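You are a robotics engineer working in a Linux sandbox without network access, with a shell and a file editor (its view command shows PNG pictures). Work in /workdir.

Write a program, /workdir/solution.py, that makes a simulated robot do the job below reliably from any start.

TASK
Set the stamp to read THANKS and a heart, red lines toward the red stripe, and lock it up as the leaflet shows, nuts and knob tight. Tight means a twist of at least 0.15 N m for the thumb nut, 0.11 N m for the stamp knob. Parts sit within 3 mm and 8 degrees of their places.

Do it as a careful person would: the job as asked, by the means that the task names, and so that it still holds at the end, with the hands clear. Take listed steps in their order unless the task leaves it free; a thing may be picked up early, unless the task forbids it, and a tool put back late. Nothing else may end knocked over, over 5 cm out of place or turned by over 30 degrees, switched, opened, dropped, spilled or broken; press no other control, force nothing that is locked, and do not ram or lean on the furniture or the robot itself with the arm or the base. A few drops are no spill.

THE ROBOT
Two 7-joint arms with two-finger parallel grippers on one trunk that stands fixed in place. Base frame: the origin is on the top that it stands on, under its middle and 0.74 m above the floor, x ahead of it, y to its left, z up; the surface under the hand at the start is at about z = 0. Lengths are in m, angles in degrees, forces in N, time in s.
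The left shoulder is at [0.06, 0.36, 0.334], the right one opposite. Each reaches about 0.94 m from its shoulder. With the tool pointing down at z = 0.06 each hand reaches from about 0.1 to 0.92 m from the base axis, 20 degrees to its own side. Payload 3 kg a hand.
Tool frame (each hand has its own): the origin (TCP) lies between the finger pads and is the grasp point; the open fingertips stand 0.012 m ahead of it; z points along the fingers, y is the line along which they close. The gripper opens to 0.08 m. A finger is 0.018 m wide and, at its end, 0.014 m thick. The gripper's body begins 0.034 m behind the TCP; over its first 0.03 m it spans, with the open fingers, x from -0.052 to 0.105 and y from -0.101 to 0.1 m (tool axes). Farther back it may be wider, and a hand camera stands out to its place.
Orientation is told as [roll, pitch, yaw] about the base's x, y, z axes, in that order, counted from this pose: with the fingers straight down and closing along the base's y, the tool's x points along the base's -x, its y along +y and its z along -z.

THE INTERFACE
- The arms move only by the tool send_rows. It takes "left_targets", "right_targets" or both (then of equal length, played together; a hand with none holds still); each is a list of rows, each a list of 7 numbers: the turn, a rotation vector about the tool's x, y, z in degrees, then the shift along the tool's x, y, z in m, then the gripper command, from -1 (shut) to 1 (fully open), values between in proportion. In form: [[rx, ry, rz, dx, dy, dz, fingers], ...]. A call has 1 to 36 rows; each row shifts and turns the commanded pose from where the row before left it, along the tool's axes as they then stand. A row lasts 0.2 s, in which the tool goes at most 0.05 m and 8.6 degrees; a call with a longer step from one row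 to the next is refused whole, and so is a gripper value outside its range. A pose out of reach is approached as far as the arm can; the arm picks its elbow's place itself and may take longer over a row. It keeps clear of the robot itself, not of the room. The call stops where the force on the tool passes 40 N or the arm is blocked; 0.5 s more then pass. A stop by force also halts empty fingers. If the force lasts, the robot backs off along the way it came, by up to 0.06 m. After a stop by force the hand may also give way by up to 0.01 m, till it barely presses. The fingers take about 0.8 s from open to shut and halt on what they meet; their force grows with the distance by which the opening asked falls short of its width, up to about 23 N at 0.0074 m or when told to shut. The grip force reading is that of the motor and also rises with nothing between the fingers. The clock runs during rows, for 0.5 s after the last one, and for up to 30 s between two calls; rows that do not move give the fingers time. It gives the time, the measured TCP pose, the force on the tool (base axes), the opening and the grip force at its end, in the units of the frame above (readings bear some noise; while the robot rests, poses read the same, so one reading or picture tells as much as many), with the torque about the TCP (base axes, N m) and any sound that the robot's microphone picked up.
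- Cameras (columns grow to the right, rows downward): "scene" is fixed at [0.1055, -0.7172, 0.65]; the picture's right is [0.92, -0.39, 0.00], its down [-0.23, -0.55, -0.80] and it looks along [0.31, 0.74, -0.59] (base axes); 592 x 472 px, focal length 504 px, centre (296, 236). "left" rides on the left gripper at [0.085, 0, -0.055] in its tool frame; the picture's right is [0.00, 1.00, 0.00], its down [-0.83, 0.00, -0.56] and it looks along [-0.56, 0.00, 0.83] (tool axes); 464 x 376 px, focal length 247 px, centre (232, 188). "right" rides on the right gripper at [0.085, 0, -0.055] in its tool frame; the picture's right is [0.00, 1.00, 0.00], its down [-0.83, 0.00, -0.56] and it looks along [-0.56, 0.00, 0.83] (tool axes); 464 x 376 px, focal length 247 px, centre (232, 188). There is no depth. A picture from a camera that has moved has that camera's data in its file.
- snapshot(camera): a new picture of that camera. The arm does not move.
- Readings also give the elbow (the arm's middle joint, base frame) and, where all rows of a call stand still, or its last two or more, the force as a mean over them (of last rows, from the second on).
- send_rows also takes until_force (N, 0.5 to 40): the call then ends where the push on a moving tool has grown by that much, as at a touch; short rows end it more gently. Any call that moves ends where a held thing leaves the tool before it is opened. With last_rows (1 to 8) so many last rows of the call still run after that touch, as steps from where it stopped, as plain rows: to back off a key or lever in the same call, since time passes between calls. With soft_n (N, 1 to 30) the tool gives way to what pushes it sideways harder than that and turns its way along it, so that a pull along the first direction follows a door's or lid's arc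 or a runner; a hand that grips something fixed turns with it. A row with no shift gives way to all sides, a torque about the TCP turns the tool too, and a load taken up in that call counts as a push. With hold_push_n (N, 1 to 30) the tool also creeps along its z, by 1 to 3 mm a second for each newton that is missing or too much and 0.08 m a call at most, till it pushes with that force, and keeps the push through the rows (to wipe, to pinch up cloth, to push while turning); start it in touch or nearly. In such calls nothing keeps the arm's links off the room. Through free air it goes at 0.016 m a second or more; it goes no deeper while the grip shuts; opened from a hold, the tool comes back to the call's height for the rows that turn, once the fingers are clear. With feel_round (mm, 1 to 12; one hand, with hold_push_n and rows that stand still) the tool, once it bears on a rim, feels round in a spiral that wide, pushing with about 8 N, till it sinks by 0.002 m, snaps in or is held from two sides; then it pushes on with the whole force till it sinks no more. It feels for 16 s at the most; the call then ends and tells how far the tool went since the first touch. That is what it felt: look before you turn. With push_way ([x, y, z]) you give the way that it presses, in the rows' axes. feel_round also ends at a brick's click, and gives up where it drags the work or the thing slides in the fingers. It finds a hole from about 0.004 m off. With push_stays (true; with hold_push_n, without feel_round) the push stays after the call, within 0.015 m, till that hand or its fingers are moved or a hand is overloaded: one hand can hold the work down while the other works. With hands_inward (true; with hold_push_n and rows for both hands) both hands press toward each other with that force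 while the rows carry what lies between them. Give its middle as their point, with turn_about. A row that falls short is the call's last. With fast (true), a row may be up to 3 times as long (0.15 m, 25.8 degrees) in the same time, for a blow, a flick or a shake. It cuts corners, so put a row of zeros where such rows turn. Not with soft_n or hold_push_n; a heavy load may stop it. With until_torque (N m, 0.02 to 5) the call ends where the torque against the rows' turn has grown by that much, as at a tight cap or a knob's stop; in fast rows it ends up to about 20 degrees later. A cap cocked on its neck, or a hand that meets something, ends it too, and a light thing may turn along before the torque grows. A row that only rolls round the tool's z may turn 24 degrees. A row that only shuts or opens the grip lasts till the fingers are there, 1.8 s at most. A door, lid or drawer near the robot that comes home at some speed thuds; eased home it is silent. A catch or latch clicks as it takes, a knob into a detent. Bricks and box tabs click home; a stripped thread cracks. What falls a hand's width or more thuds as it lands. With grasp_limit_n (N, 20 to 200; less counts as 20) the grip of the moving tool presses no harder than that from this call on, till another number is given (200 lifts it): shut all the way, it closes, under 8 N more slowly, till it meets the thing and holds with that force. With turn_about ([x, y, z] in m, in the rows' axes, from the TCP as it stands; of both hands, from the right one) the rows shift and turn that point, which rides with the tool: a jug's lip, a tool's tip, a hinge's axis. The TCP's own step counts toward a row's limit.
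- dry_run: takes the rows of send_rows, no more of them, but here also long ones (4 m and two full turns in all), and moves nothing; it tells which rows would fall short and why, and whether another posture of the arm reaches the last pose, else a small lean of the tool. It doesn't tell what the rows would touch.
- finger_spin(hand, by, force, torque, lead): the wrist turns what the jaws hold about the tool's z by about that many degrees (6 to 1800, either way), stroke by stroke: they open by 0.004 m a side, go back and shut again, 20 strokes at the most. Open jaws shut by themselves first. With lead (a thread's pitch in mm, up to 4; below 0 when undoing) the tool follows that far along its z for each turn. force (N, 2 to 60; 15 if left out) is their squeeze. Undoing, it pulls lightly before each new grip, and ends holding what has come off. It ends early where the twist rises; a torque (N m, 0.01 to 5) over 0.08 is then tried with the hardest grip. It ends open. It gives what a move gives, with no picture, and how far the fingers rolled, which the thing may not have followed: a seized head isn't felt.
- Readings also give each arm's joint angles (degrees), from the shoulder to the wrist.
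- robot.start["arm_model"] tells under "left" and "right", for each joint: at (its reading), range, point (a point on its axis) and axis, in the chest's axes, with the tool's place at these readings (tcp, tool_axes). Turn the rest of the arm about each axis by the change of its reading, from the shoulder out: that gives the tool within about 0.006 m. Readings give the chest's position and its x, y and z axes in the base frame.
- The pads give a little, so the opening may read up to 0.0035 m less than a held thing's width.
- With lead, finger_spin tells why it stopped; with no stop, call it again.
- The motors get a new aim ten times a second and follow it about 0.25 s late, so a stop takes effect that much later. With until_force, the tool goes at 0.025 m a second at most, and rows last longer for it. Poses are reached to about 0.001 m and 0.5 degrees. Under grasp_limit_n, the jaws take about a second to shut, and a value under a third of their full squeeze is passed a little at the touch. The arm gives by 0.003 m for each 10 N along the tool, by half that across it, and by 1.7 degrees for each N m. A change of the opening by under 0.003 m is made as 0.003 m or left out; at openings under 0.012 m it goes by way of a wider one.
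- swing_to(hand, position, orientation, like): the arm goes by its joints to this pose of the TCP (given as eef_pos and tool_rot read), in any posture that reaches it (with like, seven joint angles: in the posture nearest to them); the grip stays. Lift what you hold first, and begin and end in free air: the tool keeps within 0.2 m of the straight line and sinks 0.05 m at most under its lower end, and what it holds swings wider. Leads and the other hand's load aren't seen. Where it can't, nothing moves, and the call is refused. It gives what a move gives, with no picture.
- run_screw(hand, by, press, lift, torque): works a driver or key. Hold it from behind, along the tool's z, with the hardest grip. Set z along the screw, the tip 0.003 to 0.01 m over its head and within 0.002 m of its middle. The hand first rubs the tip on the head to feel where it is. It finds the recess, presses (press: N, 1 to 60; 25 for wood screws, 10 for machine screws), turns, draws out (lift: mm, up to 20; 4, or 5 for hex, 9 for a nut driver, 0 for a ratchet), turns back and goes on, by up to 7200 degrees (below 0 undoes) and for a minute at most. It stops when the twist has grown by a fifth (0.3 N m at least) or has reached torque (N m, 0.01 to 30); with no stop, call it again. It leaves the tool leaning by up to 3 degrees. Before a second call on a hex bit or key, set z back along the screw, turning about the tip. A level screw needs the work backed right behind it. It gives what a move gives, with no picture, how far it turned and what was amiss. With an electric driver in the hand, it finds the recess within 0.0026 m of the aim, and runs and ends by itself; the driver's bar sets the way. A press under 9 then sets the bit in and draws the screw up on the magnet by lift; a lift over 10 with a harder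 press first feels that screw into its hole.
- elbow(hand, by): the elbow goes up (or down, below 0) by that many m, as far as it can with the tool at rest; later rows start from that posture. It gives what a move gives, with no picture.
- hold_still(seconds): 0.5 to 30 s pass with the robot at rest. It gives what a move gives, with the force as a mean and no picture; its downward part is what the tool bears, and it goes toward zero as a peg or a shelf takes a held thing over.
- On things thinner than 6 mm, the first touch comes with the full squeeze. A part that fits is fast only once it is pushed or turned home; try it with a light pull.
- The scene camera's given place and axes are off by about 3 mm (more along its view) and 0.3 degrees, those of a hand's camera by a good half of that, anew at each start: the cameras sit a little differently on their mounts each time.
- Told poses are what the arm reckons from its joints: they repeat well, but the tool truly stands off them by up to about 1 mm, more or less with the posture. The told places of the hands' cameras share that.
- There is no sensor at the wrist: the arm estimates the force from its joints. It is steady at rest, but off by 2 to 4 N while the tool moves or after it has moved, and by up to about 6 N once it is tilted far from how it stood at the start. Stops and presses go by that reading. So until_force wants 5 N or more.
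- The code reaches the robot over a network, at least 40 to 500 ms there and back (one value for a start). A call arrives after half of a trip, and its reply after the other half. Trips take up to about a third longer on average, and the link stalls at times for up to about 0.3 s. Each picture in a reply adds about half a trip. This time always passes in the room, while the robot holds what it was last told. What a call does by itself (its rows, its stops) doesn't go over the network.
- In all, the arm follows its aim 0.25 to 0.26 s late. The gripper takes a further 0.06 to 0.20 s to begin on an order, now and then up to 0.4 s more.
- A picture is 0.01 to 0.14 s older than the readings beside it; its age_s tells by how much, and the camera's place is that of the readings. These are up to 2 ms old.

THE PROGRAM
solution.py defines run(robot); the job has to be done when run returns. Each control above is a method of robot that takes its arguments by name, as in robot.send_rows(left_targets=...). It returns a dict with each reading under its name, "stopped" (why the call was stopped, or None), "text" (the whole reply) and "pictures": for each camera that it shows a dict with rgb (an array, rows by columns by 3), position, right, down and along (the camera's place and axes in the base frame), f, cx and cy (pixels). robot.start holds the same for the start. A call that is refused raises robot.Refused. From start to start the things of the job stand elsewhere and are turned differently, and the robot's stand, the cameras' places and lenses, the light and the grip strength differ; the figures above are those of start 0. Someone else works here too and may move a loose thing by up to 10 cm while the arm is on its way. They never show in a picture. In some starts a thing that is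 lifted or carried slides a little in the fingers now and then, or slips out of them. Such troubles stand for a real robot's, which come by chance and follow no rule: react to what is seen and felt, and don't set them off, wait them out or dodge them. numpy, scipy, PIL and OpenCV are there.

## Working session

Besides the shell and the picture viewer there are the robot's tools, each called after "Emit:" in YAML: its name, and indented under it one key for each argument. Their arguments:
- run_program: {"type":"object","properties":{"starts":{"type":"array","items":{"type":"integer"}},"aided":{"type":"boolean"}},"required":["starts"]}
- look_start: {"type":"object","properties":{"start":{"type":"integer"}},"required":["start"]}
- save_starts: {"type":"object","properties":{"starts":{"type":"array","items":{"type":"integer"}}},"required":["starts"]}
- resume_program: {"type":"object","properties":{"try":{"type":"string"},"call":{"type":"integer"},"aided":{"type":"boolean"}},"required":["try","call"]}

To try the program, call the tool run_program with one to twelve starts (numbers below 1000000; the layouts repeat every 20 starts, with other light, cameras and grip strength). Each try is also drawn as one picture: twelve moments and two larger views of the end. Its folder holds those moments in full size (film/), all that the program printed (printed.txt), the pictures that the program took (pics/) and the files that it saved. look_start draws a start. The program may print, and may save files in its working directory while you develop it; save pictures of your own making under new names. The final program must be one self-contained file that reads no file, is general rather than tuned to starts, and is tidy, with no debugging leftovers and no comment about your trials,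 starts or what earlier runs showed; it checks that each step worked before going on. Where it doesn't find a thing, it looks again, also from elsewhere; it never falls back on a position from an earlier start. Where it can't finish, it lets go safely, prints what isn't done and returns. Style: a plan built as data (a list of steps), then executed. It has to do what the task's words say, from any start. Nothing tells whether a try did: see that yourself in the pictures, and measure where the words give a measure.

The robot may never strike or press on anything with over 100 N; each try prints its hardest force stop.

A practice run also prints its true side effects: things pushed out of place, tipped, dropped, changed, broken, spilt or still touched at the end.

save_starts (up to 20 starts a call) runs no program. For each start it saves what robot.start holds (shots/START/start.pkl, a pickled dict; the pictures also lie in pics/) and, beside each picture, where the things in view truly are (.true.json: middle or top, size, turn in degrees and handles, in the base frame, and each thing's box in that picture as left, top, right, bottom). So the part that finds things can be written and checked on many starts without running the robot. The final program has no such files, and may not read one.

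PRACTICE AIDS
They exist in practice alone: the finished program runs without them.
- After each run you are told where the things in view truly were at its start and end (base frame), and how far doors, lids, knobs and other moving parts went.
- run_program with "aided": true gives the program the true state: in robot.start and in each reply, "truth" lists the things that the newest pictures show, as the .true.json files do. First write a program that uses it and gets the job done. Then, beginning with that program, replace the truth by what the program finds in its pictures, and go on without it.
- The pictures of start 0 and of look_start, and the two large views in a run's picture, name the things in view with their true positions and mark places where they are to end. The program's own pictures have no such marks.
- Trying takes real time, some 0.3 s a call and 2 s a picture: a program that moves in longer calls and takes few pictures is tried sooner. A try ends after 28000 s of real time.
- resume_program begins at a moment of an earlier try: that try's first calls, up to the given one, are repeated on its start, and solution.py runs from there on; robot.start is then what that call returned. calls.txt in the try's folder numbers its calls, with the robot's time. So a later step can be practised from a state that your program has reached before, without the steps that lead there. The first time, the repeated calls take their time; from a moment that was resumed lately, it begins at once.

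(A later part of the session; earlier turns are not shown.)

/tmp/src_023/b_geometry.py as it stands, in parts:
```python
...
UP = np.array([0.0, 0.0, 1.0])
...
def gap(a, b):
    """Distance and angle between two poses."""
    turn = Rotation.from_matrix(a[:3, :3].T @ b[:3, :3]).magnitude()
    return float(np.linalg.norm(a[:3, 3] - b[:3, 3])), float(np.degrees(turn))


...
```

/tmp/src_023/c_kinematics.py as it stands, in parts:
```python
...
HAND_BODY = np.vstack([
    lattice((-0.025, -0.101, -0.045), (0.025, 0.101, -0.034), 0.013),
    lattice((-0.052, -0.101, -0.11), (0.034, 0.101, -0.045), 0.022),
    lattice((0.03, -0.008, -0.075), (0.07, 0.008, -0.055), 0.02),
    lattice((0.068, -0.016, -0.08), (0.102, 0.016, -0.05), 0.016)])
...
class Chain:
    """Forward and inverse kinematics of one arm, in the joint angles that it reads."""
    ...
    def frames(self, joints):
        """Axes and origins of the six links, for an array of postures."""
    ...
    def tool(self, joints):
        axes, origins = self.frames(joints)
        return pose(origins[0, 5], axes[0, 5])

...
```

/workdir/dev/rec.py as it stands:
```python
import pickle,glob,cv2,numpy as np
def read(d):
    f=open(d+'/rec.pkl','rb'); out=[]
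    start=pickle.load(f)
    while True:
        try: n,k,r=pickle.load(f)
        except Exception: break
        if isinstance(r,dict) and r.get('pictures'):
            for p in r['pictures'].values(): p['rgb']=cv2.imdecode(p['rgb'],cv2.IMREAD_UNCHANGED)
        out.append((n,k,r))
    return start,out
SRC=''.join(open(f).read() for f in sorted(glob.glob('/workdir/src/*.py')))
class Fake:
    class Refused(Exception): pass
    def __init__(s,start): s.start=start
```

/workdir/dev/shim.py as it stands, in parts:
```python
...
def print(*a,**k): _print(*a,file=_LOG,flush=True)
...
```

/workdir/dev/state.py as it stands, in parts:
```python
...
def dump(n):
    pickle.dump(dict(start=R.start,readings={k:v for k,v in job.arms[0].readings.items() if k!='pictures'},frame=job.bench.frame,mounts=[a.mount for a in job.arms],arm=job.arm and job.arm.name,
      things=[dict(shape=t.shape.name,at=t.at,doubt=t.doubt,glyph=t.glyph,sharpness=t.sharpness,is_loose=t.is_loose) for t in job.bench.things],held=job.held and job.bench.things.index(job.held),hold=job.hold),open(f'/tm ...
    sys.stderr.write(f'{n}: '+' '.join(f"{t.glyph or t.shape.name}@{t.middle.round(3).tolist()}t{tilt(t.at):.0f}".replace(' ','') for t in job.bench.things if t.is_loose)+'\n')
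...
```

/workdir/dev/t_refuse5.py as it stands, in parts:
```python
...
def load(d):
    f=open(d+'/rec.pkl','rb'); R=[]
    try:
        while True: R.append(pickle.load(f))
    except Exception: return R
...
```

```bash
cd /workdir; ls runs | sed 's/_start.*//' | sort | uniq -c | tr '\n' ' '; sed -n 1,40p dev/t_flip2.py; sed -n 1,60p dev/data.py
```

```text
      1 002       1 003       4 004       1 005       1 006       1 007       1 008       4 009       1 010       1 011       1 012       1 013       1 014       1 015      12 016       2 017       4 018      10 019       1 020      12 021      12 022      12 028 import sys;sys.path.insert(0,'/workdir/dev')
from t_plan3 import *
from t_flip import CASES
_solve=Chain.solve
def solve(self,tool):
    j=_solve(self,tool); return j[(np.abs(j[:,4])<float(sys.argv[1]))]
Chain.solve=solve
if sys.argv[2]=='cases':
  for name,n,si in CASES:
    job=state(name,n); step=PLAN[si]; th=[t for t in job.bench.things if t.is_loose and step.suits(t)][0]
    print(name,step.title,th.middle.round(3),round(tilt(th.at)),simulate(job,th,step),flush=True)
else:
  rng=np.random.default_rng(0)
  for x in (.18,.22,.26,.3):
   for y in (.28,.36,.44):
    job=state('021_start59',127); b=job.bench; b.things=[t for t in b.things if not t.is_loose]
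    kind=sys.argv[2]; shape,step={'b':(BLOCK,PLAN[5]),'n':(NUT,PLAN[8]),'k':(KNOB,PLAN[10])}[kind[0]]
    th=Thing(shape,shape.resting(np.r_[x,y,.006],int(kind[1:]),rng.uniform(0,360)),glyph=step.glyph,sharpness=1); b.things.append(th)
    print(kind,x,y,simulate(job,th,step),flush=True)
import sys;sys.path.insert(0,'/workdir/dev')
from rec import *
exec(SRC)
np.set_printoptions(precision=4,suppress=True,linewidth=200)
def pictures(d):
    """yields dict(pic, arm, tool, width, truth(all known so far), seen, n) for each snapshot"""
    st,calls=read(d); rd=dict(st); out=[]; known={}
    mounts={a:inverse(pose(st[a+'_eef_pos'],Rotation.from_euler('xyz',st[a+'_tool_rot'],degrees=True).as_matrix()@DOWNWARD))@told_pose(st['pictures'][a]) for a in('left','right')}
    for i,(n,k,r) in enumerate(calls):
        if not isinstance(r,dict): continue
        if n=='snapshot':
            a=k['camera']
            if a=='scene': continue
            p=r['pictures'][a]
            out.append(dict(pic=p,arm=a,tool=pose(rd[a+'_eef_pos'],Rotation.from_euler('xyz',rd[a+'_tool_rot'],degrees=True).as_matrix()@DOWNWARD),mount=mounts[a],width=rd[a+'_width'],seen=r.get('truth',[]),n=i+1,dir=d))
        else: rd.update(r)
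    return st,out
def overlay(view,items,centre=None,half=.03,sz=400,margin=2.5):
    uv=view.project(np.array(centre)); d=(np.array(centre)-view.eye)@view.camera[:3,2]; r=half*view.focal/max(d,.01); k=sz/2/r
    M=np.array([[k,0,sz/2-uv[0]*k+.5*k-.5],[0,k,sz/2-uv[1]*k+.5*k-.5]])
    im=cv2.warpAffine(view.rgb,M,(sz,sz),flags=cv2.INTER_CUBIC)
    im=np.clip(im*(225/max(np.percentile(im,99),.2)),0,255).astype(np.uint8)[:,:,::-1].copy()
    col=[(0,255,255),(255,255,0),(255,0,255),(0,255,0),(255,0,0),(0,0,255)]
    for it in items:
        t=Trace(view,it[0],it[1],it[2] if len(it)>2 else (),margin)
        for p,c in zip((t.pixels-uv)*k+sz/2-.5,t.cues): cv2.circle(im,(int(p[0]*8),int(p[1]*8)),10,col[c],-1,cv2.LINE_AA,3)
    return im
def sheet(tiles,cols,name='v.png'):
    tiles=list(tiles)
    while len(tiles)%cols: tiles.append(np.zeros_like(tiles[0]))
    cv2.imwrite('/workdir/'+name,np.vstack([np.hstack(tiles[i:i+cols]) for i in range(0,len(tiles),cols)]))
def label(im,t): cv2.putText(im,t,(3,14),0,.45,(255,255,255),1,cv2.LINE_AA); return im
def calibrated(ps,verbose=False):
    mounts={}
    for a in('left','right'):
        Q=[P for P in ps if P['arm']==a and P['width']>.07][:3]
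        if not Q: continue
        offs=[]
        for P in Q:
            v=View(P['pic'],P['tool'],P['mount'],P['width']); sh=pads_shape(P['width'])
            at,s=search(sh,[shifted(v.tool,d*v.camera[:3,2]) for d in np.arange(-.01,.0101,.0005)],v,.005,leeway(4,.001),level=False,margin=0)
            offs.append(np.r_[(inverse(v.tool)@at)[:3,3],s/1000])
        if verbose: print(Q[0]['dir'][-7:],a,(np.array(offs)*1000).round(2).tolist())
        mounts[a]=shifted(Q[0]['mount'],-np.median(offs,0)[:3])
    for P in ps: P['view']=View(P['pic'],P['tool'],mounts.get(P['arm'],P['mount']),P['width'])
    return ps
def truth_of(st,ps):
    K={}
    for t in st.get('truth',[])+[t for P in ps for t in P['seen']]: K.setdefault(t['name']+(str(round(t['centre'][1],1)) if 'nut' in t['name'] else ''),t)
    return K
def true_pose(t):
    c=t['centre']; z=t['foot_top_z'][0]
    return pose((c[0],c[1],z),rot(2,t['yaw']))
def frame_pose(st,ps): return true_pose(truth_of(st,ps)['stamp frame'])
def inview(v,c,m=25):
    c=np.array(c); return (c-v.eye)@v.camera[:3,2]>0 and sample(v.free,v.project(c[None]))[0]>m
def state(name,n):
    S=pickle.load(open(f'/tmp/state_{name}_{n}.pkl','rb')); job=Job(Fake(S['start'])); job.arms[0].readings.update(S['readings']); SH={s.name:s for s in(BLOCK,NUT,KNOB,PLATE)}
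    for a,m in zip(job.arms,S['mounts']): a.mount=m; a.aim=a.tool; job.arm=a if a.name==S['arm'] else job.arm
    job.bench.frame=S['frame']; job.bench.things=[Thing(**dict(t,shape=SH[t['shape']])) for t in S['things']]
```

```bash
cd /workdir; cat dev/rec.py | head -30; cat > dev/t_ref.py <<'E'
import sys,glob,re;sys.path.insert(0,'/workdir/dev')
from data import *
rows=[]
for d in sorted(glob.glob('runs/01[89]_*')+glob.glob('runs/02*')):
    try:
        f=open(d+'/rec.pkl','rb'); st=pickle.load(f)
    except Exception as e: continue
    rd=dict(st); n=0
    while True:
        try: name,k,r=pickle.load(f)
        except Exception: break
        n+=1
        if name=='swing_to':
            h=k['hand']
            rows.append(dict(run=d[5:],n=n,hand=h,a=np.array(rd[h+'_joint angles']),b=np.array(k['like']),w=rd[h+'_width'],ref=not isinstance(r,dict),pos=k['position'],ori=k['orientation'],
              got=None if not isinstance(r,dict) else np.array(r[h+'_joint angles']),dt=None if not isinstance(r,dict) else r['clock']-rd['clock'],model=st['arm_model'][h],chest=st['chest position'],other=np.array(rd[('left' if h=='right' else 'right')+'_joint angles'])))
        if isinstance(r,dict): rd.update({a:b for a,b in r.items() if a!='pictures'})
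pickle.dump(rows,open('/tmp/swings.pkl','wb'))
print(len(rows),sum(r['ref'] for r in rows),sum(r['w']<.07 for r in rows),sum(r['ref'] and r['w']<.07 for r in rows))
E
python3 dev/t_ref.py
```

```text
import pickle,glob,cv2,numpy as np
def read(d):
    f=open(d+'/rec.pkl','rb'); out=[]
    start=pickle.load(f)
    while True:
        try: n,k,r=pickle.load(f)
        except Exception: break
        if isinstance(r,dict) and r.get('pictures'):
            for p in r['pictures'].values(): p['rgb']=cv2.imdecode(p['rgb'],cv2.IMREAD_UNCHANGED)
        out.append((n,k,r))
    return start,out
SRC=''.join(open(f).read() for f in sorted(glob.glob('/workdir/src/*.py')))
class Fake:
    class Refused(Exception): pass
    def __init__(s,start): s.start=start
4234 165 1157 145
```

```bash
cd /workdir; cat > dev/t_ref2.py <<'E'
import sys,glob,re;sys.path.insert(0,'/workdir/dev')
from data import *
rows=pickle.load(open('/tmp/swings.pkl','rb'))
seen=set()
def feats(r):
    c=Chain(r['model'],np.array(r['chest'])); J=np.linspace(r['a'],r['b'],30); ax,o=c.frames(J)
    z=ax[:,5,:,2]; tcp=o[:,5]
    # tilt of the tool's 'up' relative to the start, against that of the ends
    up0=ax[0,5].T@UP
    t=np.degrees(np.arccos(np.clip((ax[:,5]@up0)[:,2],-1,1)))
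    sink=min(tcp[0,2],tcp[-1,2])-tcp[:,2].min(); dev=np.linalg.norm(tcp-np.linspace(tcp[0],tcp[-1],30),axis=1).max()
    wr=np.linalg.norm(o[:,3]-c.shoulder,axis=1)
    return dict(tend=t[-1],tmax=t.max(),sink=sink*1000,dev=dev*1000,z0=tcp[0,2]*1000,z1=tcp[-1,2]*1000,wr=wr.min()*1000,r=np.linalg.norm(tcp[:,:2]-c.shoulder[:2],axis=1).min()*1000,turn=gap(c.tool(r['a']),c.tool(r['b']))[1],dq=np.abs(r['a']-r['b']).max())
if __name__=='__main__':
  for r in rows:
    if r['ref'] and r['w']<.07:
        key=(r['run'],tuple((r['b']/12).round()))
        if key in seen: continue
        seen.add(key)
        print(r['run'],r['n'],r['hand'][0],round(r['w']*1000),r['a'].round().astype(int).tolist(),r['b'].round().astype(int).tolist(),' '.join(f'{k}{v:.0f}' for k,v in feats(r).items()))
E
python3 dev/t_ref2.py | sed 's/, /,/g' | awk 'NR<=70'
```

```text
019_start0 367 r 32 [5,6,8,157,7,42,-173] [6,6,-1,154,26,58,13] tend66 tmax66 sink0 dev6 z074 z192 wr308 r284 turn156 dq186
019_start1 93 l 17 [-49,18,50,151,142,-22,36] [-1,-12,42,160,67,11,1] tend24 tmax25 sink0 dev81 z079 z1183 wr292 r271 turn158 dq75
019_start1 95 l 17 [-17,0,58,160,110,-11,14] [8,-5,32,160,31,18,-11] tend12 tmax12 sink0 dev38 z0129 z1144 wr291 r335 turn106 dq80
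019_start1 318 l 32 [49,72,41,51,-36,83,-157] [37,74,37,55,15,92,57] tend76 tmax76 sink8 dev21 z075 z196 wr699 r684 turn135 dq214
019_start14 95 l 17 [25,12,-42,153,-154,-20,-42] [21,13,16,148,-11,20,-43] tend0 tmax18 sink7 dev103 z085 z186 wr332 r251 turn92 dq144
019_start14 97 l 17 [25,12,-42,153,-154,-20,-42] [20,-5,-16,160,-88,-2,-43] tend25 tmax25 sink0 dev28 z085 z1159 wr292 r251 turn53 dq67
019_start14 99 l 17 [20,1,-31,159,-124,-14,-40] [24,-4,-2,160,-48,10,-43] tend4 tmax6 sink0 dev32 z0122 z1151 wr292 r306 turn44 dq75
019_start14 101 l 17 [19,-5,-31,160,-128,-17,-42] [22,-5,-7,160,-67,1,-42] tend7 tmax7 sink0 dev19 z0151 z1168 wr291 r306 turn36 dq61
019_start14 104 l 17 [19,-5,-31,160,-128,-17,-42] [50,12,-10,148,6,20,-55] tend21 tmax21 sink0 dev93 z0151 z186 wr291 r306 turn73 dq134
019_start14 105 l 17 [19,-5,-31,160,-128,-17,-42] [36,-6,-21,160,-62,2,-48] tend6 tmax6 sink0 dev22 z0151 z1173 wr291 r306 turn34 dq66
019_start14 210 l 17 [-24,17,-2,142,28,48,-161] [17,19,8,144,-6,78,1] tend90 tmax90 sink3 dev50 z067 z186 wr380 r239 turn115 dq162
019_start2 356 r 32 [81,60,-78,158,56,77,-52] [56,0,-52,160,-3,59,-116] tend61 tmax61 sink6 dev53 z073 z1102 wr292 r172 turn129 dq65
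019_start2 359 r 32 [88,33,-84,160,32,65,-82] [54,-7,-45,160,-8,65,-131] tend50 tmax50 sink9 dev40 z094 z1127 wr291 r189 turn96 dq50
019_start2 360 r 32 [88,33,-84,160,32,65,-82] [71,-2,-67,158,-4,68,-115] tend43 tmax43 sink1 dev20 z094 z1122 wr291 r202 turn72 dq36
019_start2 361 r 32 [88,33,-84,160,32,65,-82] [53,-15,-46,160,-12,71,-131] tend52 tmax52 sink5 dev49 z094 z1156 wr291 r183 turn100 dq50
019_start2 364 r 32 [91,33,-87,160,31,66,-81] [81,2,-54,160,0,57,-183] tend69 tmax69 sink10 dev22 z0104 z193 wr289 r198 turn155 dq102
019_start3 281 r 22 [20,21,-46,150,-134,-22,22] [55,-1,-17,161,-3,21,41] tend1 tmax17 sink1 dev115 z065 z1112 wr288 r282 turn90 dq131
019_start3 283 r 22 [24,16,-52,149,-142,-25,22] [54,-7,-17,160,-5,27,41] tend2 tmax19 sink1 dev130 z095 z1144 wr292 r283 turn95 dq137
019_start3 285 r 22 [28,11,-55,148,-150,-28,22] [35,-25,-39,160,-75,16,32] tend30 tmax31 sink0 dev59 z0125 z1265 wr292 r284 turn78 dq75
019_start3 288 r 22 [23,-4,-45,161,-130,-21,25] [52,-23,-34,160,-39,32,35] tend8 tmax9 sink0 dev73 z0150 z1226 wr288 r289 turn68 dq91
019_start3 290 r 22 [19,-14,-40,157,-146,-28,26] [54,-13,-17,160,-7,33,41] tend26 tmax26 sink0 dev127 z0209 z1173 wr292 r291 turn104 dq139
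019_start3 293 r 22 [19,-14,-40,157,-146,-28,26] [49,-1,-10,161,-3,20,11] tend26 tmax26 sink0 dev117 z0209 z1112 wr286 r291 turn78 dq143
019_start3 295 r 22 [17,-20,-36,156,-151,-28,26] [48,-7,-10,160,-4,26,11] tend29 tmax29 sink0 dev128 z0237 z1146 wr292 r297 turn85 dq147
019_start3 296 r 22 [17,-20,-36,156,-151,-28,26] [25,-30,-29,160,-93,-2,18] tend23 tmax23 sink0 dev24 z0237 z1333 wr292 r297 turn44 dq58
019_start3 298 r 22 [17,-18,-28,160,-132,-23,23] [47,-29,-25,160,-41,27,16] tend16 tmax16 sink0 dev66 z0232 z1285 wr292 r323 turn61 dq91
019_start3 353 l 32 [44,60,29,75,13,52,77] [39,55,31,80,10,69,-123] tend75 tmax75 sink0 dev2 z075 z193 wr642 r667 turn160 dq200
019_start8 102 l 17 [32,13,-45,153,-152,-20,22] [24,9,9,154,-5,18,-53] tend0 tmax17 sink6 dev94 z085 z185 wr327 r251 turn29 dq147
019_start8 104 l 17 [32,13,-45,153,-152,-20,22] [24,-7,-22,160,-83,0,-15] tend26 tmax26 sink0 dev32 z085 z1171 wr292 r251 turn32 dq69
019_start8 106 l 17 [19,0,-30,160,-119,-13,-3] [29,-6,-9,160,-44,13,-28] tend4 tmax7 sink0 dev33 z0123 z1161 wr291 r313 turn24 dq75
019_start9 145 l 29 [24,6,-10,160,106,-5,-63] [-15,15,42,151,149,-20,-95] tend13 tmax13 sink6 dev19 z087 z179 wr290 r264 turn13 dq51
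019_start9 239 l 17 [-40,14,-13,154,64,58,13] [-3,6,8,157,26,55,-167] tend90 tmax90 sink0 dev31 z067 z186 wr310 r270 turn118 dq180
021_start48 93 l 17 [-8,9,-29,161,-147,-21,11] [-2,11,35,156,14,10,-73] tend0 tmax15 sink4 dev115 z084 z185 wr287 r193 turn10 dq162
021_start48 95 l 17 [-6,4,-30,160,-156,-26,11] [-3,3,36,157,17,16,-73] tend3 tmax20 sink2 dev135 z0114 z1115 wr292 r194 turn20 dq173
021_start48 101 l 17 [-8,-16,-6,159,-117,-24,-30] [-1,-12,10,160,-61,-9,-52] tend4 tmax4 sink0 dev17 z0238 z1239 wr292 r355 turn16 dq57
021_start48 104 l 17 [-8,-16,-6,159,-117,-24,-30] [-8,11,39,157,9,10,-69] tend38 tmax38 sink0 dev85 z0238 z185 wr299 r355 turn60 dq126
021_start50 326 l 32 [31,64,53,80,-60,82,-197] [37,72,37,56,12,89,57] tend77 tmax77 sink19 dev38 z075 z192 wr643 r648 turn99 dq254
021_start52 314 r 32 [0,10,-7,152,-24,51,-15] [-7,9,11,150,24,58,-165] tend76 tmax76 sink0 dev8 z075 z192 wr338 r292 turn135 dq150
021_start55 293 r 32 [-69,14,38,162,-140,-10,48] [-32,-5,42,160,18,41,33] tend33 tmax33 sink0 dev105 z075 z1111 wr283 r236 turn103 dq158
021_start55 294 r 32 [-69,14,38,162,-140,-10,48] [-20,-12,26,160,28,51,33] tend38 tmax38 sink1 dev131 z075 z1152 wr283 r236 turn114 dq168
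021_start55 296 r 32 [-64,4,34,160,-124,-23,39] [-49,-1,48,159,27,63,27] tend65 tmax65 sink22 dev156 z0131 z1116 wr294 r248 turn124 dq151
021_start55 298 r 32 [-56,-17,31,158,-131,-28,39] [-22,-17,18,157,34,4,32] tend50 tmax50 sink0 dev112 z0201 z1291 wr300 r306 turn141 dq165
021_start55 300 r 32 [-47,-32,23,156,-139,-28,38] [8,-62,0,157,-7,39,-1] tend52 tmax52 sink0 dev130 z0281 z1521 wr309 r328 turn77 dq132
021_start55 303 r 32 [-46,-32,23,156,-139,-28,38] [16,-46,20,160,-40,59,16] tend20 tmax36 sink0 dev128 z0280 z1375 wr292 r328 turn51 dq99
021_start55 305 r 32 [-36,-47,25,159,-133,-19,28] [14,-20,23,160,-42,63,8] tend7 tmax19 sink0 dev116 z0333 z1221 wr292 r325 turn52 dq91
021_start58 344 r 32 [-11,16,-16,154,-128,-24,21] [-4,0,6,160,20,43,17] tend39 tmax39 sink2 dev124 z075 z196 wr292 r267 turn118 dq147
021_start58 346 r 32 [-15,12,-14,160,-116,-26,20] [-1,-3,2,160,22,47,17] tend47 tmax47 sink7 dev128 z094 z1111 wr292 r271 turn111 dq137
021_start58 348 r 32 [-14,6,-15,160,-124,-28,20] [2,-8,-3,160,27,52,16] tend51 tmax51 sink3 dev147 z0124 z1139 wr292 r271 turn123 dq150
021_start58 350 r 32 [-12,-12,-12,159,-141,-28,20] [21,-15,-11,157,19,52,15] tend42 tmax42 sink2 dev157 z0197 z1190 wr297 r281 turn126 dq159
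021_start58 352 r 32 [-11,-28,-9,157,-151,-28,19] [32,-51,-20,156,11,48,28] tend66 tmax66 sink0 dev157 z0274 z1425 wr309 r302 turn144 dq162
021_start58 356 r 32 [-13,-39,-6,152,-154,-28,15] [34,-60,-31,148,-22,54,17] tend74 tmax74 sink0 dev157 z0359 z1492 wr334 r325 turn133 dq133
021_start59 140 l 17 [-46,14,43,152,152,-21,-4] [34,12,12,149,-7,19,-37] tend0 tmax19 sink4 dev156 z086 z185 wr338 r258 turn117 dq159
021_start59 141 l 17 [-46,14,43,152,152,-21,-4] [4,-13,39,160,76,8,-21] tend28 tmax28 sink0 dev85 z086 z1196 wr292 r258 turn146 dq76
021_start59 143 l 17 [-8,0,50,161,119,-14,-14] [11,-7,29,160,35,19,-26] tend7 tmax7 sink0 dev45 z0126 z1155 wr288 r309 turn99 dq84
021_start59 145 l 17 [-6,-6,50,160,127,-16,-14] [12,-9,35,160,53,6,-25] tend14 tmax14 sink0 dev36 z0156 z1187 wr292 r312 turn91 dq75
021_start59 147 l 17 [-2,-12,47,159,134,-20,-15] [14,-12,36,160,59,4,-26] tend18 tmax18 sink0 dev39 z0185 z1209 wr292 r313 turn93 dq75
021_start59 151 l 17 [-2,-12,47,159,134,-20,-15] [18,-9,35,160,66,-3,-26] tend19 tmax19 sink0 dev32 z0185 z1202 wr292 r313 turn87 dq67
021_start59 263 r 17 [40,34,37,113,-17,48,56] [52,25,22,126,-18,22,-181] tend0 tmax14 sink6 dev7 z0116 z1115 wr470 r587 turn121 dq236
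022_start41 362 r 32 [-7,5,0,161,37,50,13] [7,3,14,158,-7,55,-183] tend76 tmax76 sink0 dev10 z075 z192 wr285 r246 turn117 dq196
022_start42 300 r 32 [81,60,-78,158,57,77,-51] [73,12,-65,160,10,58,-117] tend60 tmax60 sink1 dev26 z073 z181 wr292 r191 turn120 dq66
022_start42 302 r 32 [89,28,-82,160,27,64,-93] [58,0,-46,160,-4,60,-139] tend45 tmax45 sink11 dev27 z094 z1103 wr291 r196 turn84 dq46
022_start43 137 l 17 [-9,11,21,153,50,34,-147] [-22,22,20,141,46,66,21] tend90 tmax90 sink1 dev8 z073 z188 wr332 r367 turn175 dq168
022_start43 359 l 33 [42,63,32,72,14,56,74] [41,52,29,84,10,65,-123] tend76 tmax76 sink0 dev3 z076 z192 wr633 r667 turn162 dq197
022_start45 315 l 33 [58,35,10,108,-36,72,-25] [18,52,55,103,-39,91,-187] tend76 tmax79 sink26 dev37 z079 z193 wr547 r497 turn173 dq162
022_start54 212 l 17 [-29,26,-2,129,30,71,14] [3,13,9,144,7,62,-173] tend90 tmax90 sink0 dev20 z067 z186 wr377 r314 turn133 dq187
022_start58 233 l 17 [2,7,3,157,69,32,-149] [-2,28,1,125,24,83,13] tend90 tmax90 sink0 dev42 z074 z190 wr310 r357 turn138 dq162
022_start58 412 r 33 [2,11,-29,162,68,63,7] [32,-2,-13,163,-7,40,-185] tend76 tmax80 sink2 dev38 z075 z192 wr275 r235 turn90 dq192
022_start59 200 r 17 [39,34,38,113,-18,48,56] [54,25,20,126,-15,22,-183] tend0 tmax14 sink7 dev8 z0116 z1115 wr468 r585 turn121 dq239
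028_start102 306 r 32 [-2,13,-14,153,-2,64,-5] [47,-1,2,162,-7,45,-185] tend76 tmax77 sink0 dev42 z073 z192 wr279 r225 turn126 dq180
028_start109 240 l 17 [-40,14,-13,154,64,58,13] [-5,6,9,156,25,55,-167] tend90 tmax90 sink0 dev30 z067 z185 wr314 r273 turn118 dq180
028_start143 314 l 32 [45,61,29,73,12,54,76] [40,55,29,80,13,70,-125] tend76 tmax76 sink0 dev2 z074 z191 wr642 r666 turn162 dq202
```

```bash
cd /workdir; cat > dev/t_ref3.py <<'E'
from t_ref2 import *
for r in rows:
    if r['run']=='028_start49' and 141<r['n']<260:
        print(r['n'],'REF' if r['ref'] else 'ok ',round(r['w']*1000),r['a'].round().astype(int).tolist(),r['b'].round().astype(int).tolist(),np.round(r['pos'],2).tolist(),' '.join(f'{k}{v:.0f}' for k,v in feats(r).items() if k in('tmax','wr','turn','z1')))
E
python3 dev/t_ref3.py | sed 's/, /,/g' | awk 'NR<=48'
```

```text
142 REF 29 [52,19,-65,160,57,21,-35] [84,-50,-99,163,-84,50,-149] [0.37,0.32,0.08] tmax16 z178 wr278 turn117
143 ok  29 [52,19,-65,160,57,21,-35] [68,14,-84,160,50,20,-35] [0.4,0.53,0.11] tmax6 z1109 wr290 turn7
144 REF 29 [68,14,-84,160,50,19,-35] [79,-51,-90,160,-76,54,-149] [0.4,0.33,0.12] tmax13 z1116 wr291 turn129
145 ok  29 [68,14,-84,160,50,19,-35] [78,7,-94,159,17,27,-63] [0.41,0.48,0.11] tmax8 z1112 wr291 turn61
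146 REF 29 [78,7,-93,159,17,27,-64] [61,-14,-80,160,-29,26,-92] [0.42,0.44,0.12] tmax5 z1122 wr292 turn68
147 ok  29 [78,7,-93,159,17,27,-64] [89,16,-104,155,24,39,-64] [0.41,0.49,0.14] tmax4 z1142 wr300 turn6
148 REF 29 [88,16,-103,155,25,40,-64] [79,-51,-90,160,-76,54,-149] [0.4,0.33,0.12] tmax23 z1116 wr292 turn176
149 ok  29 [88,16,-103,155,25,40,-64] [94,23,-110,153,28,48,-64] [0.41,0.49,0.17] tmax1 z1172 wr321 turn3
150 REF 29 [93,24,-109,153,29,48,-66] [64,-23,-77,157,-31,46,-107] [0.4,0.4,0.14] tmax19 z1139 wr310 turn98
153 REF 29 [93,24,-109,153,29,48,-66] [83,-52,-98,163,-84,51,-119] [0.37,0.32,0.08] tmax25 z179 wr278 turn156
154 REF 29 [93,24,-109,153,29,48,-66] [69,-18,-80,154,-24,49,-92] [0.41,0.4,0.14] tmax18 z1139 wr327 turn79
155 ok  29 [93,24,-109,153,29,48,-66] [103,18,-113,154,20,49,-79] [0.41,0.45,0.16] tmax6 z1163 wr328 turn26
156 REF 29 [100,20,-111,153,22,50,-80] [69,-18,-80,154,-24,49,-92] [0.41,0.4,0.14] tmax14 z1139 wr327 turn53
157 ok  29 [100,20,-111,153,22,50,-80] [104,25,-116,151,24,57,-80] [0.41,0.45,0.19] tmax1 z1193 wr329 turn3
158 REF 29 [102,26,-114,151,26,58,-82] [79,-52,-90,160,-76,55,-119] [0.4,0.34,0.12] tmax25 z1117 wr292 turn126
161 REF 29 [102,26,-114,151,26,58,-82] [79,-13,-85,152,-18,51,-130] [0.41,0.38,0.13] tmax24 z1134 wr338 turn93
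162 ok  29 [102,26,-114,151,26,58,-82] [108,17,-113,151,17,56,-114] [0.41,0.41,0.17] tmax12 z1169 wr339 turn46
163 REF 29 [108,18,-113,151,17,56,-114] [70,-31,-79,160,-45,46,-147] [0.39,0.36,0.13] tmax20 z1132 wr292 turn85
164 ok  29 [108,18,-113,151,17,56,-114] [110,14,-112,151,12,56,-130] [0.4,0.39,0.16] tmax7 z1160 wr339 turn23
165 REF 29 [108,15,-109,151,14,56,-132] [78,-20,-82,153,-25,53,-147] [0.4,0.36,0.14] tmax17 z1138 wr330 turn49
166 ok  29 [108,15,-109,151,14,56,-132] [111,21,-114,149,17,63,-132] [0.41,0.39,0.19] tmax2 z1191 wr343 turn4
167 REF 29 [109,22,-112,148,19,64,-133] [79,-50,-90,160,-75,53,-179] [0.4,0.33,0.12] tmax25 z1118 wr292 turn121
168 ok  29 [109,22,-112,148,19,64,-133] [112,27,-116,146,20,70,-133] [0.41,0.39,0.22] tmax1 z1220 wr355 turn2
169 REF 29 [111,28,-115,146,21,71,-134] [79,-20,-79,149,-21,62,-156] [0.4,0.35,0.16] tmax23 z1164 wr354 turn64
171 ok  29 [111,28,-115,146,21,71,-134] [58,26,-70,159,66,27,-41] [0.37,0.52,0.07] tmax22 z170 wr298 turn144
176 ok  80 [61,21,-75,161,58,24,-35] [23,19,-42,142,6,47,-25] [0.42,0.52,0.08] tmax24 z182 wr288 turn40
178 ok  80 [24,19,-42,142,6,47,-25] [58,26,-69,159,66,27,-41] [0.37,0.52,0.07] tmax24 z170 wr298 turn40
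187 REF 29 [56,23,-68,160,62,24,-38] [84,-48,-99,163,-83,47,-29] [0.37,0.32,0.08] tmax16 z177 wr276 turn123
188 ok  29 [56,23,-68,160,62,24,-38] [71,20,-86,160,55,25,-38] [0.39,0.52,0.11] tmax3 z1107 wr292 turn7
189 REF 29 [71,19,-86,160,54,24,-37] [78,-49,-90,160,-74,52,-29] [0.4,0.34,0.12] tmax19 z1117 wr291 turn110
190 ok  29 [71,19,-86,160,54,24,-37] [87,13,-99,160,25,28,-35] [0.4,0.48,0.12] tmax7 z1117 wr291 turn28
191 REF 29 [85,14,-97,160,26,28,-36] [62,-13,-80,160,-25,28,-33] [0.41,0.43,0.12] tmax6 z1117 wr292 turn39
192 ok  29 [85,14,-97,160,26,28,-36] [95,21,-107,158,31,38,-36] [0.4,0.48,0.15] tmax1 z1146 wr293 turn4
193 REF 29 [95,21,-107,158,31,38,-36] [78,-49,-90,160,-74,52,-29] [0.4,0.34,0.12] tmax20 z1117 wr292 turn87
194 ok  29 [95,21,-107,158,31,38,-36] [101,27,-114,157,33,46,-36] [0.4,0.48,0.18] tmax0 z1176 wr304 turn2
195 REF 29 [99,29,-112,156,35,47,-37] [67,-19,-78,154,-25,49,-33] [0.4,0.4,0.14] tmax20 z1140 wr312 turn52
198 REF 29 [99,29,-112,156,35,47,-37] [84,-46,-99,163,-83,46,1] [0.37,0.32,0.08] tmax22 z177 wr275 turn66
199 REF 29 [99,29,-112,156,35,47,-37] [84,-4,-90,149,-8,53,-18] [0.41,0.4,0.14] tmax17 z1137 wr312 turn30
200 REF 29 [99,29,-112,156,35,47,-37] [84,-46,-99,163,-83,46,1] [0.37,0.32,0.08] tmax22 z177 wr275 turn66
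201 REF 29 [99,29,-112,156,35,47,-37] [85,-2,-91,146,-5,60,-18] [0.41,0.4,0.15] tmax20 z1152 wr312 turn30
202 REF 29 [99,29,-112,156,35,47,-37] [84,-46,-99,163,-83,46,1] [0.37,0.32,0.08] tmax22 z177 wr275 turn66
205 REF 29 [99,29,-112,156,35,47,-37] [85,-45,-99,163,-82,45,31] [0.37,0.32,0.08] tmax21 z177 wr275 turn36
206 ok  29 [99,29,-112,156,35,47,-37] [86,-3,-92,149,-6,53,-3] [0.41,0.4,0.14] tmax17 z1137 wr312 turn19
207 REF 29 [84,-3,-90,149,-7,53,-3] [85,-45,-99,163,-82,45,31] [0.37,0.32,0.08] tmax22 z177 wr275 turn35
208 ok  29 [84,-3,-90,149,-7,53,-3] [78,-18,-84,152,-24,53,6] [0.4,0.38,0.14] tmax4 z1137 wr337 turn8
209 ok  29 [79,-20,-86,152,-26,54,7] [77,-29,-85,157,-42,48,14] [0.39,0.36,0.12] tmax7 z1122 wr306 turn10
210 ok  29 [76,-26,-84,158,-39,46,12] [79,-38,-89,160,-60,46,23] [0.39,0.34,0.11] tmax7 z1110 wr292 turn9
211 REF 29 [78,-35,-89,160,-58,44,21] [85,-45,-99,163,-82,45,31] [0.37,0.32,0.08] tmax6 z177 wr275 turn10
```

```bash
cd /workdir; cat > dev/t_ref4.py <<'E'
from t_ref2 import *
from scipy.spatial.transform import Slerp
def more(r):
    c=Chain(r['model'],np.array(r['chest'])); J=np.linspace(r['a'],r['b'],30); ax,o=c.frames(J); R=ax[:,5]; tcp=o[:,5]
    f=feats(r)
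    load=tcp[0]+R[0]@np.array([0,0,.01])
    body=tcp[:,None]+HAND_BODY@R.transpose(0,2,1)
    f['static']=-np.linalg.norm(body-load,axis=2).min()*1000
    sl=Slerp([0,1],Rotation.from_matrix([R[0],R[-1]]))(np.linspace(0,1,30)).as_matrix()
    f['slerp']=np.degrees(Rotation.from_matrix(sl.transpose(0,2,1)@R).magnitude()).max()
    f['over']=f['tmax']-f['tend']
    f['cross']=-r['a'][1]*r['b'][1]
    zt=np.degrees(np.arccos(np.clip(-R[:,2,2],-1,1))); f['zover']=zt.max()-max(zt[0],zt[-1])
    f['j4']=J[:,3].max(); f['j6']=-J[:,5].min(); f['nwr']=-f['wr']; f['dist']=np.linalg.norm(tcp[0]-tcp[-1])*1000
    f['dz']=f['z0']-f['z1']
    for i in range(7): f[f'dq{i+1}']=abs(r['a'][i]-r['b'][i])
    # distance of IK-null motion: joint path against the least needed
    f['jsum']=np.linalg.norm(r['a']-r['b']); f['ratio']=f['jsum']/(f['turn']+f['dist']/5+1)
    up=np.einsum('nij,j->ni',R,R[0].T@UP); upe=np.einsum('nij,j->ni',R,R[-1].T@UP)
    t0=np.degrees(np.arccos(np.clip(up[:,2],-1,1))); t1=np.degrees(np.arccos(np.clip(upe[:,2],-1,1)))
    f['tri']=(t0+t1).max()-t0[-1]; f['tmin']=np.minimum(t0,t1).max()
    return f
H=[r for r in rows if r['w']<.07 and max(abs(r['a'][4]),abs(r['b'][4]))<115]
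F=[more(r) for r in H]; y=np.array([r['ref'] for r in H])
if __name__=='__main__':
  print(len(H),y.sum())
  out=[]
  for k in F[0]:
    x=np.array([f[k] for f in F]); auc=(x[y][:,None]>x[~y]).mean(); out.append((auc,k,np.percentile(x[y],[0,10,50]).round(),np.percentile(x[~y],[50,90,99,100]).round()))
  for o in sorted(out,key=lambda o:-o[0]): print(round(o[0],3),*o[1:])
E
python3 dev/t_ref4.py
```

```text
1068 99
0.886 static [-44. -43.  -9.] [-44. -28.  -3.  -1.]
0.855 tmax [ 1.  2. 18.] [ 1. 37. 76. 90.]
0.843 tmin [ 1.  1. 14.] [ 0. 19. 47. 58.]
0.838 tend [0. 2. 6.] [ 0. 37. 76. 90.]
0.822 nwr [-699. -398. -291.] [-369. -291. -286. -275.]
0.82 j4 [ 55. 140. 160.] [146. 160. 161. 163.]
0.789 dq5 [ 1.  6. 39.] [ 7. 28. 53. 83.]
0.743 slerp [0. 0. 8.] [  1.   5. 175. 179.]
0.742 tri [ 0.  0. 11.] [ 0.  4. 27. 32.]
0.734 dq3 [ 0.  5. 13.] [ 6. 22. 44. 83.]
0.709 dz [-63. -18.  28.] [ -0.  15.  56. 293.]
0.698 z0 [ 67.  73. 112.] [ 86. 115. 176. 524.]
0.663 dev [ 1.  1. 22.] [  7.  24.  59. 141.]
0.633 jsum [13. 17. 96.] [ 62. 140. 196. 249.]
0.623 turn [ 4.  8. 66.] [ 44. 142. 179. 180.]
0.622 dq1 [ 0.  4. 11.] [ 8. 25. 49. 70.]
0.598 ratio [1. 1. 1.] [ 1.  1.  2. 17.]
0.596 dq [ 8. 11. 65.] [ 48. 130. 179. 227.]
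0.586 cross [-5285. -1918.  -230.] [-487.  -54.   27.  606.]
0.581 dq2 [ 0.  1. 13.] [ 9. 32. 53. 77.]
0.527 dq6 [0. 2. 6.] [ 7. 23. 42. 64.]
0.518 dq7 [ 0.  1. 35.] [ 36. 130. 179. 227.]
0.446 zover [0. 0. 0.] [0. 1. 3. 8.]
0.428 sink [0. 0. 0.] [ 0.  5. 15. 32.]
0.41 dist [ 2. 48. 74.] [118. 286. 403. 436.]
0.397 z1 [70. 71. 86.] [ 91. 127. 173. 230.]
0.355 over [0. 0. 0.] [ 0.  1.  7. 16.]
0.293 dq4 [0. 0. 3.] [11. 42. 87. 95.]
0.274 j6 [-83. -59. -43.] [-26. -15.   3.  21.]
0.174 wr [275. 276. 291.] [369. 542. 647. 702.]
0.135 r [172. 235. 315.] [450. 630. 709. 779.]
```

```bash
cd /workdir; cat > dev/t_ref5.py <<'E'
from t_ref4 import *
K=list(F[0]); X=np.array([[f[k] for k in K] for f in F])
def split(idx,depth):
    yy=y[idx]
    if depth==4 or yy.sum()<2 or (~yy).sum()<2: print('  '*depth,f'leaf ref {yy.sum()} ok {(~yy).sum()}'); return
    best=None
    def ent(v):
        if not len(v): return 0
        p=np.clip(v.mean(),1e-9,1-1e-9); return -len(v)*(p*np.log(p)+(1-p)*np.log(1-p))
    for j,k in enumerate(K):
        for t in np.unique(np.percentile(X[idx,j],np.linspace(1,99,80))):
            m=X[idx,j]>t; e=ent(yy[m])+ent(yy[~m])
            if best is None or e<best[0]: best=(e,k,t,m)
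    print('  '*depth,f'{best[1]} > {best[2]:.1f}   (ref {yy.sum()} ok {(~yy).sum()})'); split(idx[best[3]],depth+1); split(idx[~best[3]],depth+1)
split(np.arange(len(H)),0)
print('refused though static clear')
for r,f in zip(H,F):
    if r['ref'] and f['static']<-15: print(r['run'],r['n'],r['a'].round().astype(int).tolist(),r['b'].round().astype(int).tolist(),' '.join(f'{k}{f[k]:.0f}' for k in('static','wr','tend','slerp','z0','z1','turn')))
E
python3 dev/t_ref5.py | sed 's/, /,/g' | cut -c1-190 | head -75
```

```text
 r > 343.6   (ref 99 ok 969)
   slerp > 3.2   (ref 19 ok 905)
     tmax > 4.5   (ref 19 ok 117)
       jsum > 171.6   (ref 19 ok 52)
         leaf ref 12 ok 5
         leaf ref 7 ok 47
       leaf ref 0 ok 65
     leaf ref 0 ok 788
   wr > 277.8   (ref 80 ok 64)
     tri > 4.2   (ref 35 ok 63)
       zover > 2.0   (ref 33 ok 11)
         leaf ref 25 ok 2
         leaf ref 8 ok 9
       z0 > 148.0   (ref 2 ok 52)
         leaf ref 2 ok 2
         leaf ref 0 ok 50
     leaf ref 45 ok 1
refused though static clear
019_start0 367 [5,6,8,157,7,42,-173] [6,6,-1,154,26,58,13] static-44 wr308 tend66 slerp174 z074 z192 turn156
019_start1 95 [-17,0,58,160,110,-11,14] [8,-5,32,160,31,18,-11] static-26 wr291 tend12 slerp4 z0129 z1144 turn106
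019_start1 318 [49,72,41,51,-36,83,-157] [37,74,37,55,15,92,57] static-24 wr699 tend76 slerp175 z075 z196 turn135
019_start2 358 [88,33,-84,160,32,65,-82] [56,0,-52,160,-3,59,-116] static-23 wr291 tend39 slerp6 z094 z1102 turn73
019_start2 359 [88,33,-84,160,32,65,-82] [54,-7,-45,160,-8,65,-131] static-19 wr291 tend50 slerp9 z094 z1127 turn96
019_start2 360 [88,33,-84,160,32,65,-82] [71,-2,-67,158,-4,68,-115] static-35 wr291 tend43 slerp5 z094 z1122 turn72
019_start2 361 [88,33,-84,160,32,65,-82] [53,-15,-46,160,-12,71,-131] static-18 wr291 tend52 slerp11 z094 z1156 turn100
019_start2 364 [91,33,-87,160,31,66,-81] [81,2,-54,160,0,57,-183] static-26 wr289 tend69 slerp1 z0104 z193 turn155
019_start3 301 [22,-19,-25,159,-114,-17,22] [47,-23,-20,160,-36,23,15] static-30 wr292 tend21 slerp8 z0257 z1260 turn51
019_start3 353 [44,60,29,75,13,52,77] [39,55,31,80,10,69,-123] static-44 wr642 tend75 slerp174 z075 z193 turn160
021_start52 314 [0,10,-7,152,-24,51,-15] [-7,9,11,150,24,58,-165] static-44 wr338 tend76 slerp12 z075 z192 turn135
021_start59 153 [14,-5,42,160,112,-22,-20] [18,-9,35,160,66,-3,-26] static-27 wr292 tend6 slerp2 z0176 z1202 turn52
021_start59 263 [40,34,37,113,-17,48,56] [52,25,22,126,-18,22,-181] static-37 wr470 tend0 slerp174 z0116 z1115 turn121
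022_start41 362 [-7,5,0,161,37,50,13] [7,3,14,158,-7,55,-183] static-34 wr285 tend76 slerp174 z075 z192 turn117
022_start42 300 [81,60,-78,158,57,77,-51] [73,12,-65,160,10,58,-117] static-25 wr292 tend60 slerp6 z073 z181 turn120
022_start42 302 [89,28,-82,160,27,64,-93] [58,0,-46,160,-4,60,-139] static-26 wr291 tend45 slerp5 z094 z1103 turn84
022_start43 137 [-9,11,21,153,50,34,-147] [-22,22,20,141,46,66,21] static-41 wr332 tend90 slerp14 z073 z188 turn175
022_start43 359 [42,63,32,72,14,56,74] [41,52,29,84,10,65,-123] static-44 wr633 tend76 slerp174 z076 z192 turn162
022_start45 315 [58,35,10,108,-36,72,-25] [18,52,55,103,-39,91,-187] static-21 wr547 tend76 slerp15 z079 z193 turn173
022_start58 233 [2,7,3,157,69,32,-149] [-2,28,1,125,24,83,13] static-31 wr310 tend90 slerp24 z074 z190 turn138
022_start59 200 [39,34,38,113,-18,48,56] [54,25,20,126,-15,22,-183] static-36 wr468 tend0 slerp174 z0116 z1115 turn121
028_start102 306 [-2,13,-14,153,-2,64,-5] [47,-1,2,162,-7,45,-185] static-44 wr279 tend76 slerp175 z073 z192 turn126
028_start143 314 [45,61,29,73,12,54,76] [40,55,29,80,13,70,-125] static-44 wr642 tend76 slerp174 z074 z191 turn162
028_start173 299 [33,38,30,111,6,46,-121] [47,61,23,67,9,99,35] static-43 wr534 tend77 slerp15 z074 z192 turn154
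028_start183 355 [41,63,34,73,12,55,75] [41,52,29,84,10,65,-123] static-44 wr633 tend76 slerp174 z075 z192 turn161
028_start49 142 [52,19,-65,160,57,21,-35] [84,-50,-99,163,-84,50,-149] static-44 wr278 tend0 slerp177 z070 z178 turn117
028_start49 144 [68,14,-84,160,50,19,-35] [79,-51,-90,160,-76,54,-149] static-24 wr291 tend6 slerp178 z0109 z1116 turn129
028_start49 146 [78,7,-93,159,17,27,-64] [61,-14,-80,160,-29,26,-92] static-37 wr292 tend5 slerp3 z0112 z1122 turn68
028_start49 187 [56,23,-68,160,62,24,-38] [84,-48,-99,163,-83,47,-29] static-44 wr276 tend0 slerp16 z070 z177 turn123
028_start49 191 [85,14,-97,160,26,28,-36] [62,-13,-80,160,-25,28,-33] static-27 wr292 tend5 slerp5 z0116 z1117 turn39
028_start49 220 [78,-43,-89,160,-71,47,30] [51,19,-65,160,57,21,-35] static-36 wr291 tend1 slerp14 z0118 z170 turn55
028_start49 320 [47,16,-58,159,50,18,36] [82,-54,-98,163,-85,54,-119] static-44 wr276 tend0 slerp177 z071 z182 turn86
028_start49 322 [58,-12,-74,160,-26,27,-43] [82,-54,-98,163,-85,54,-119] static-20 wr276 tend1 slerp3 z0125 z182 turn129
028_start49 366 [-91,16,80,160,-51,23,-54] [-93,43,79,163,-82,43,-89] static-30 wr278 tend3 slerp3 z097 z171 turn60
028_start49 370 [-97,36,85,160,-72,39,-81] [-93,43,79,163,-82,43,-89] static-22 wr278 tend2 slerp0 z099 z171 turn17
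028_start49 437 [-92,17,80,160,-53,23,13] [-92,41,78,163,-81,41,61] static-25 wr278 tend3 slerp2 z096 z171 turn24
028_start49 441 [-98,34,86,160,-70,37,48] [-92,41,78,163,-81,41,61] static-18 wr278 tend2 slerp0 z0100 z171 turn4
```

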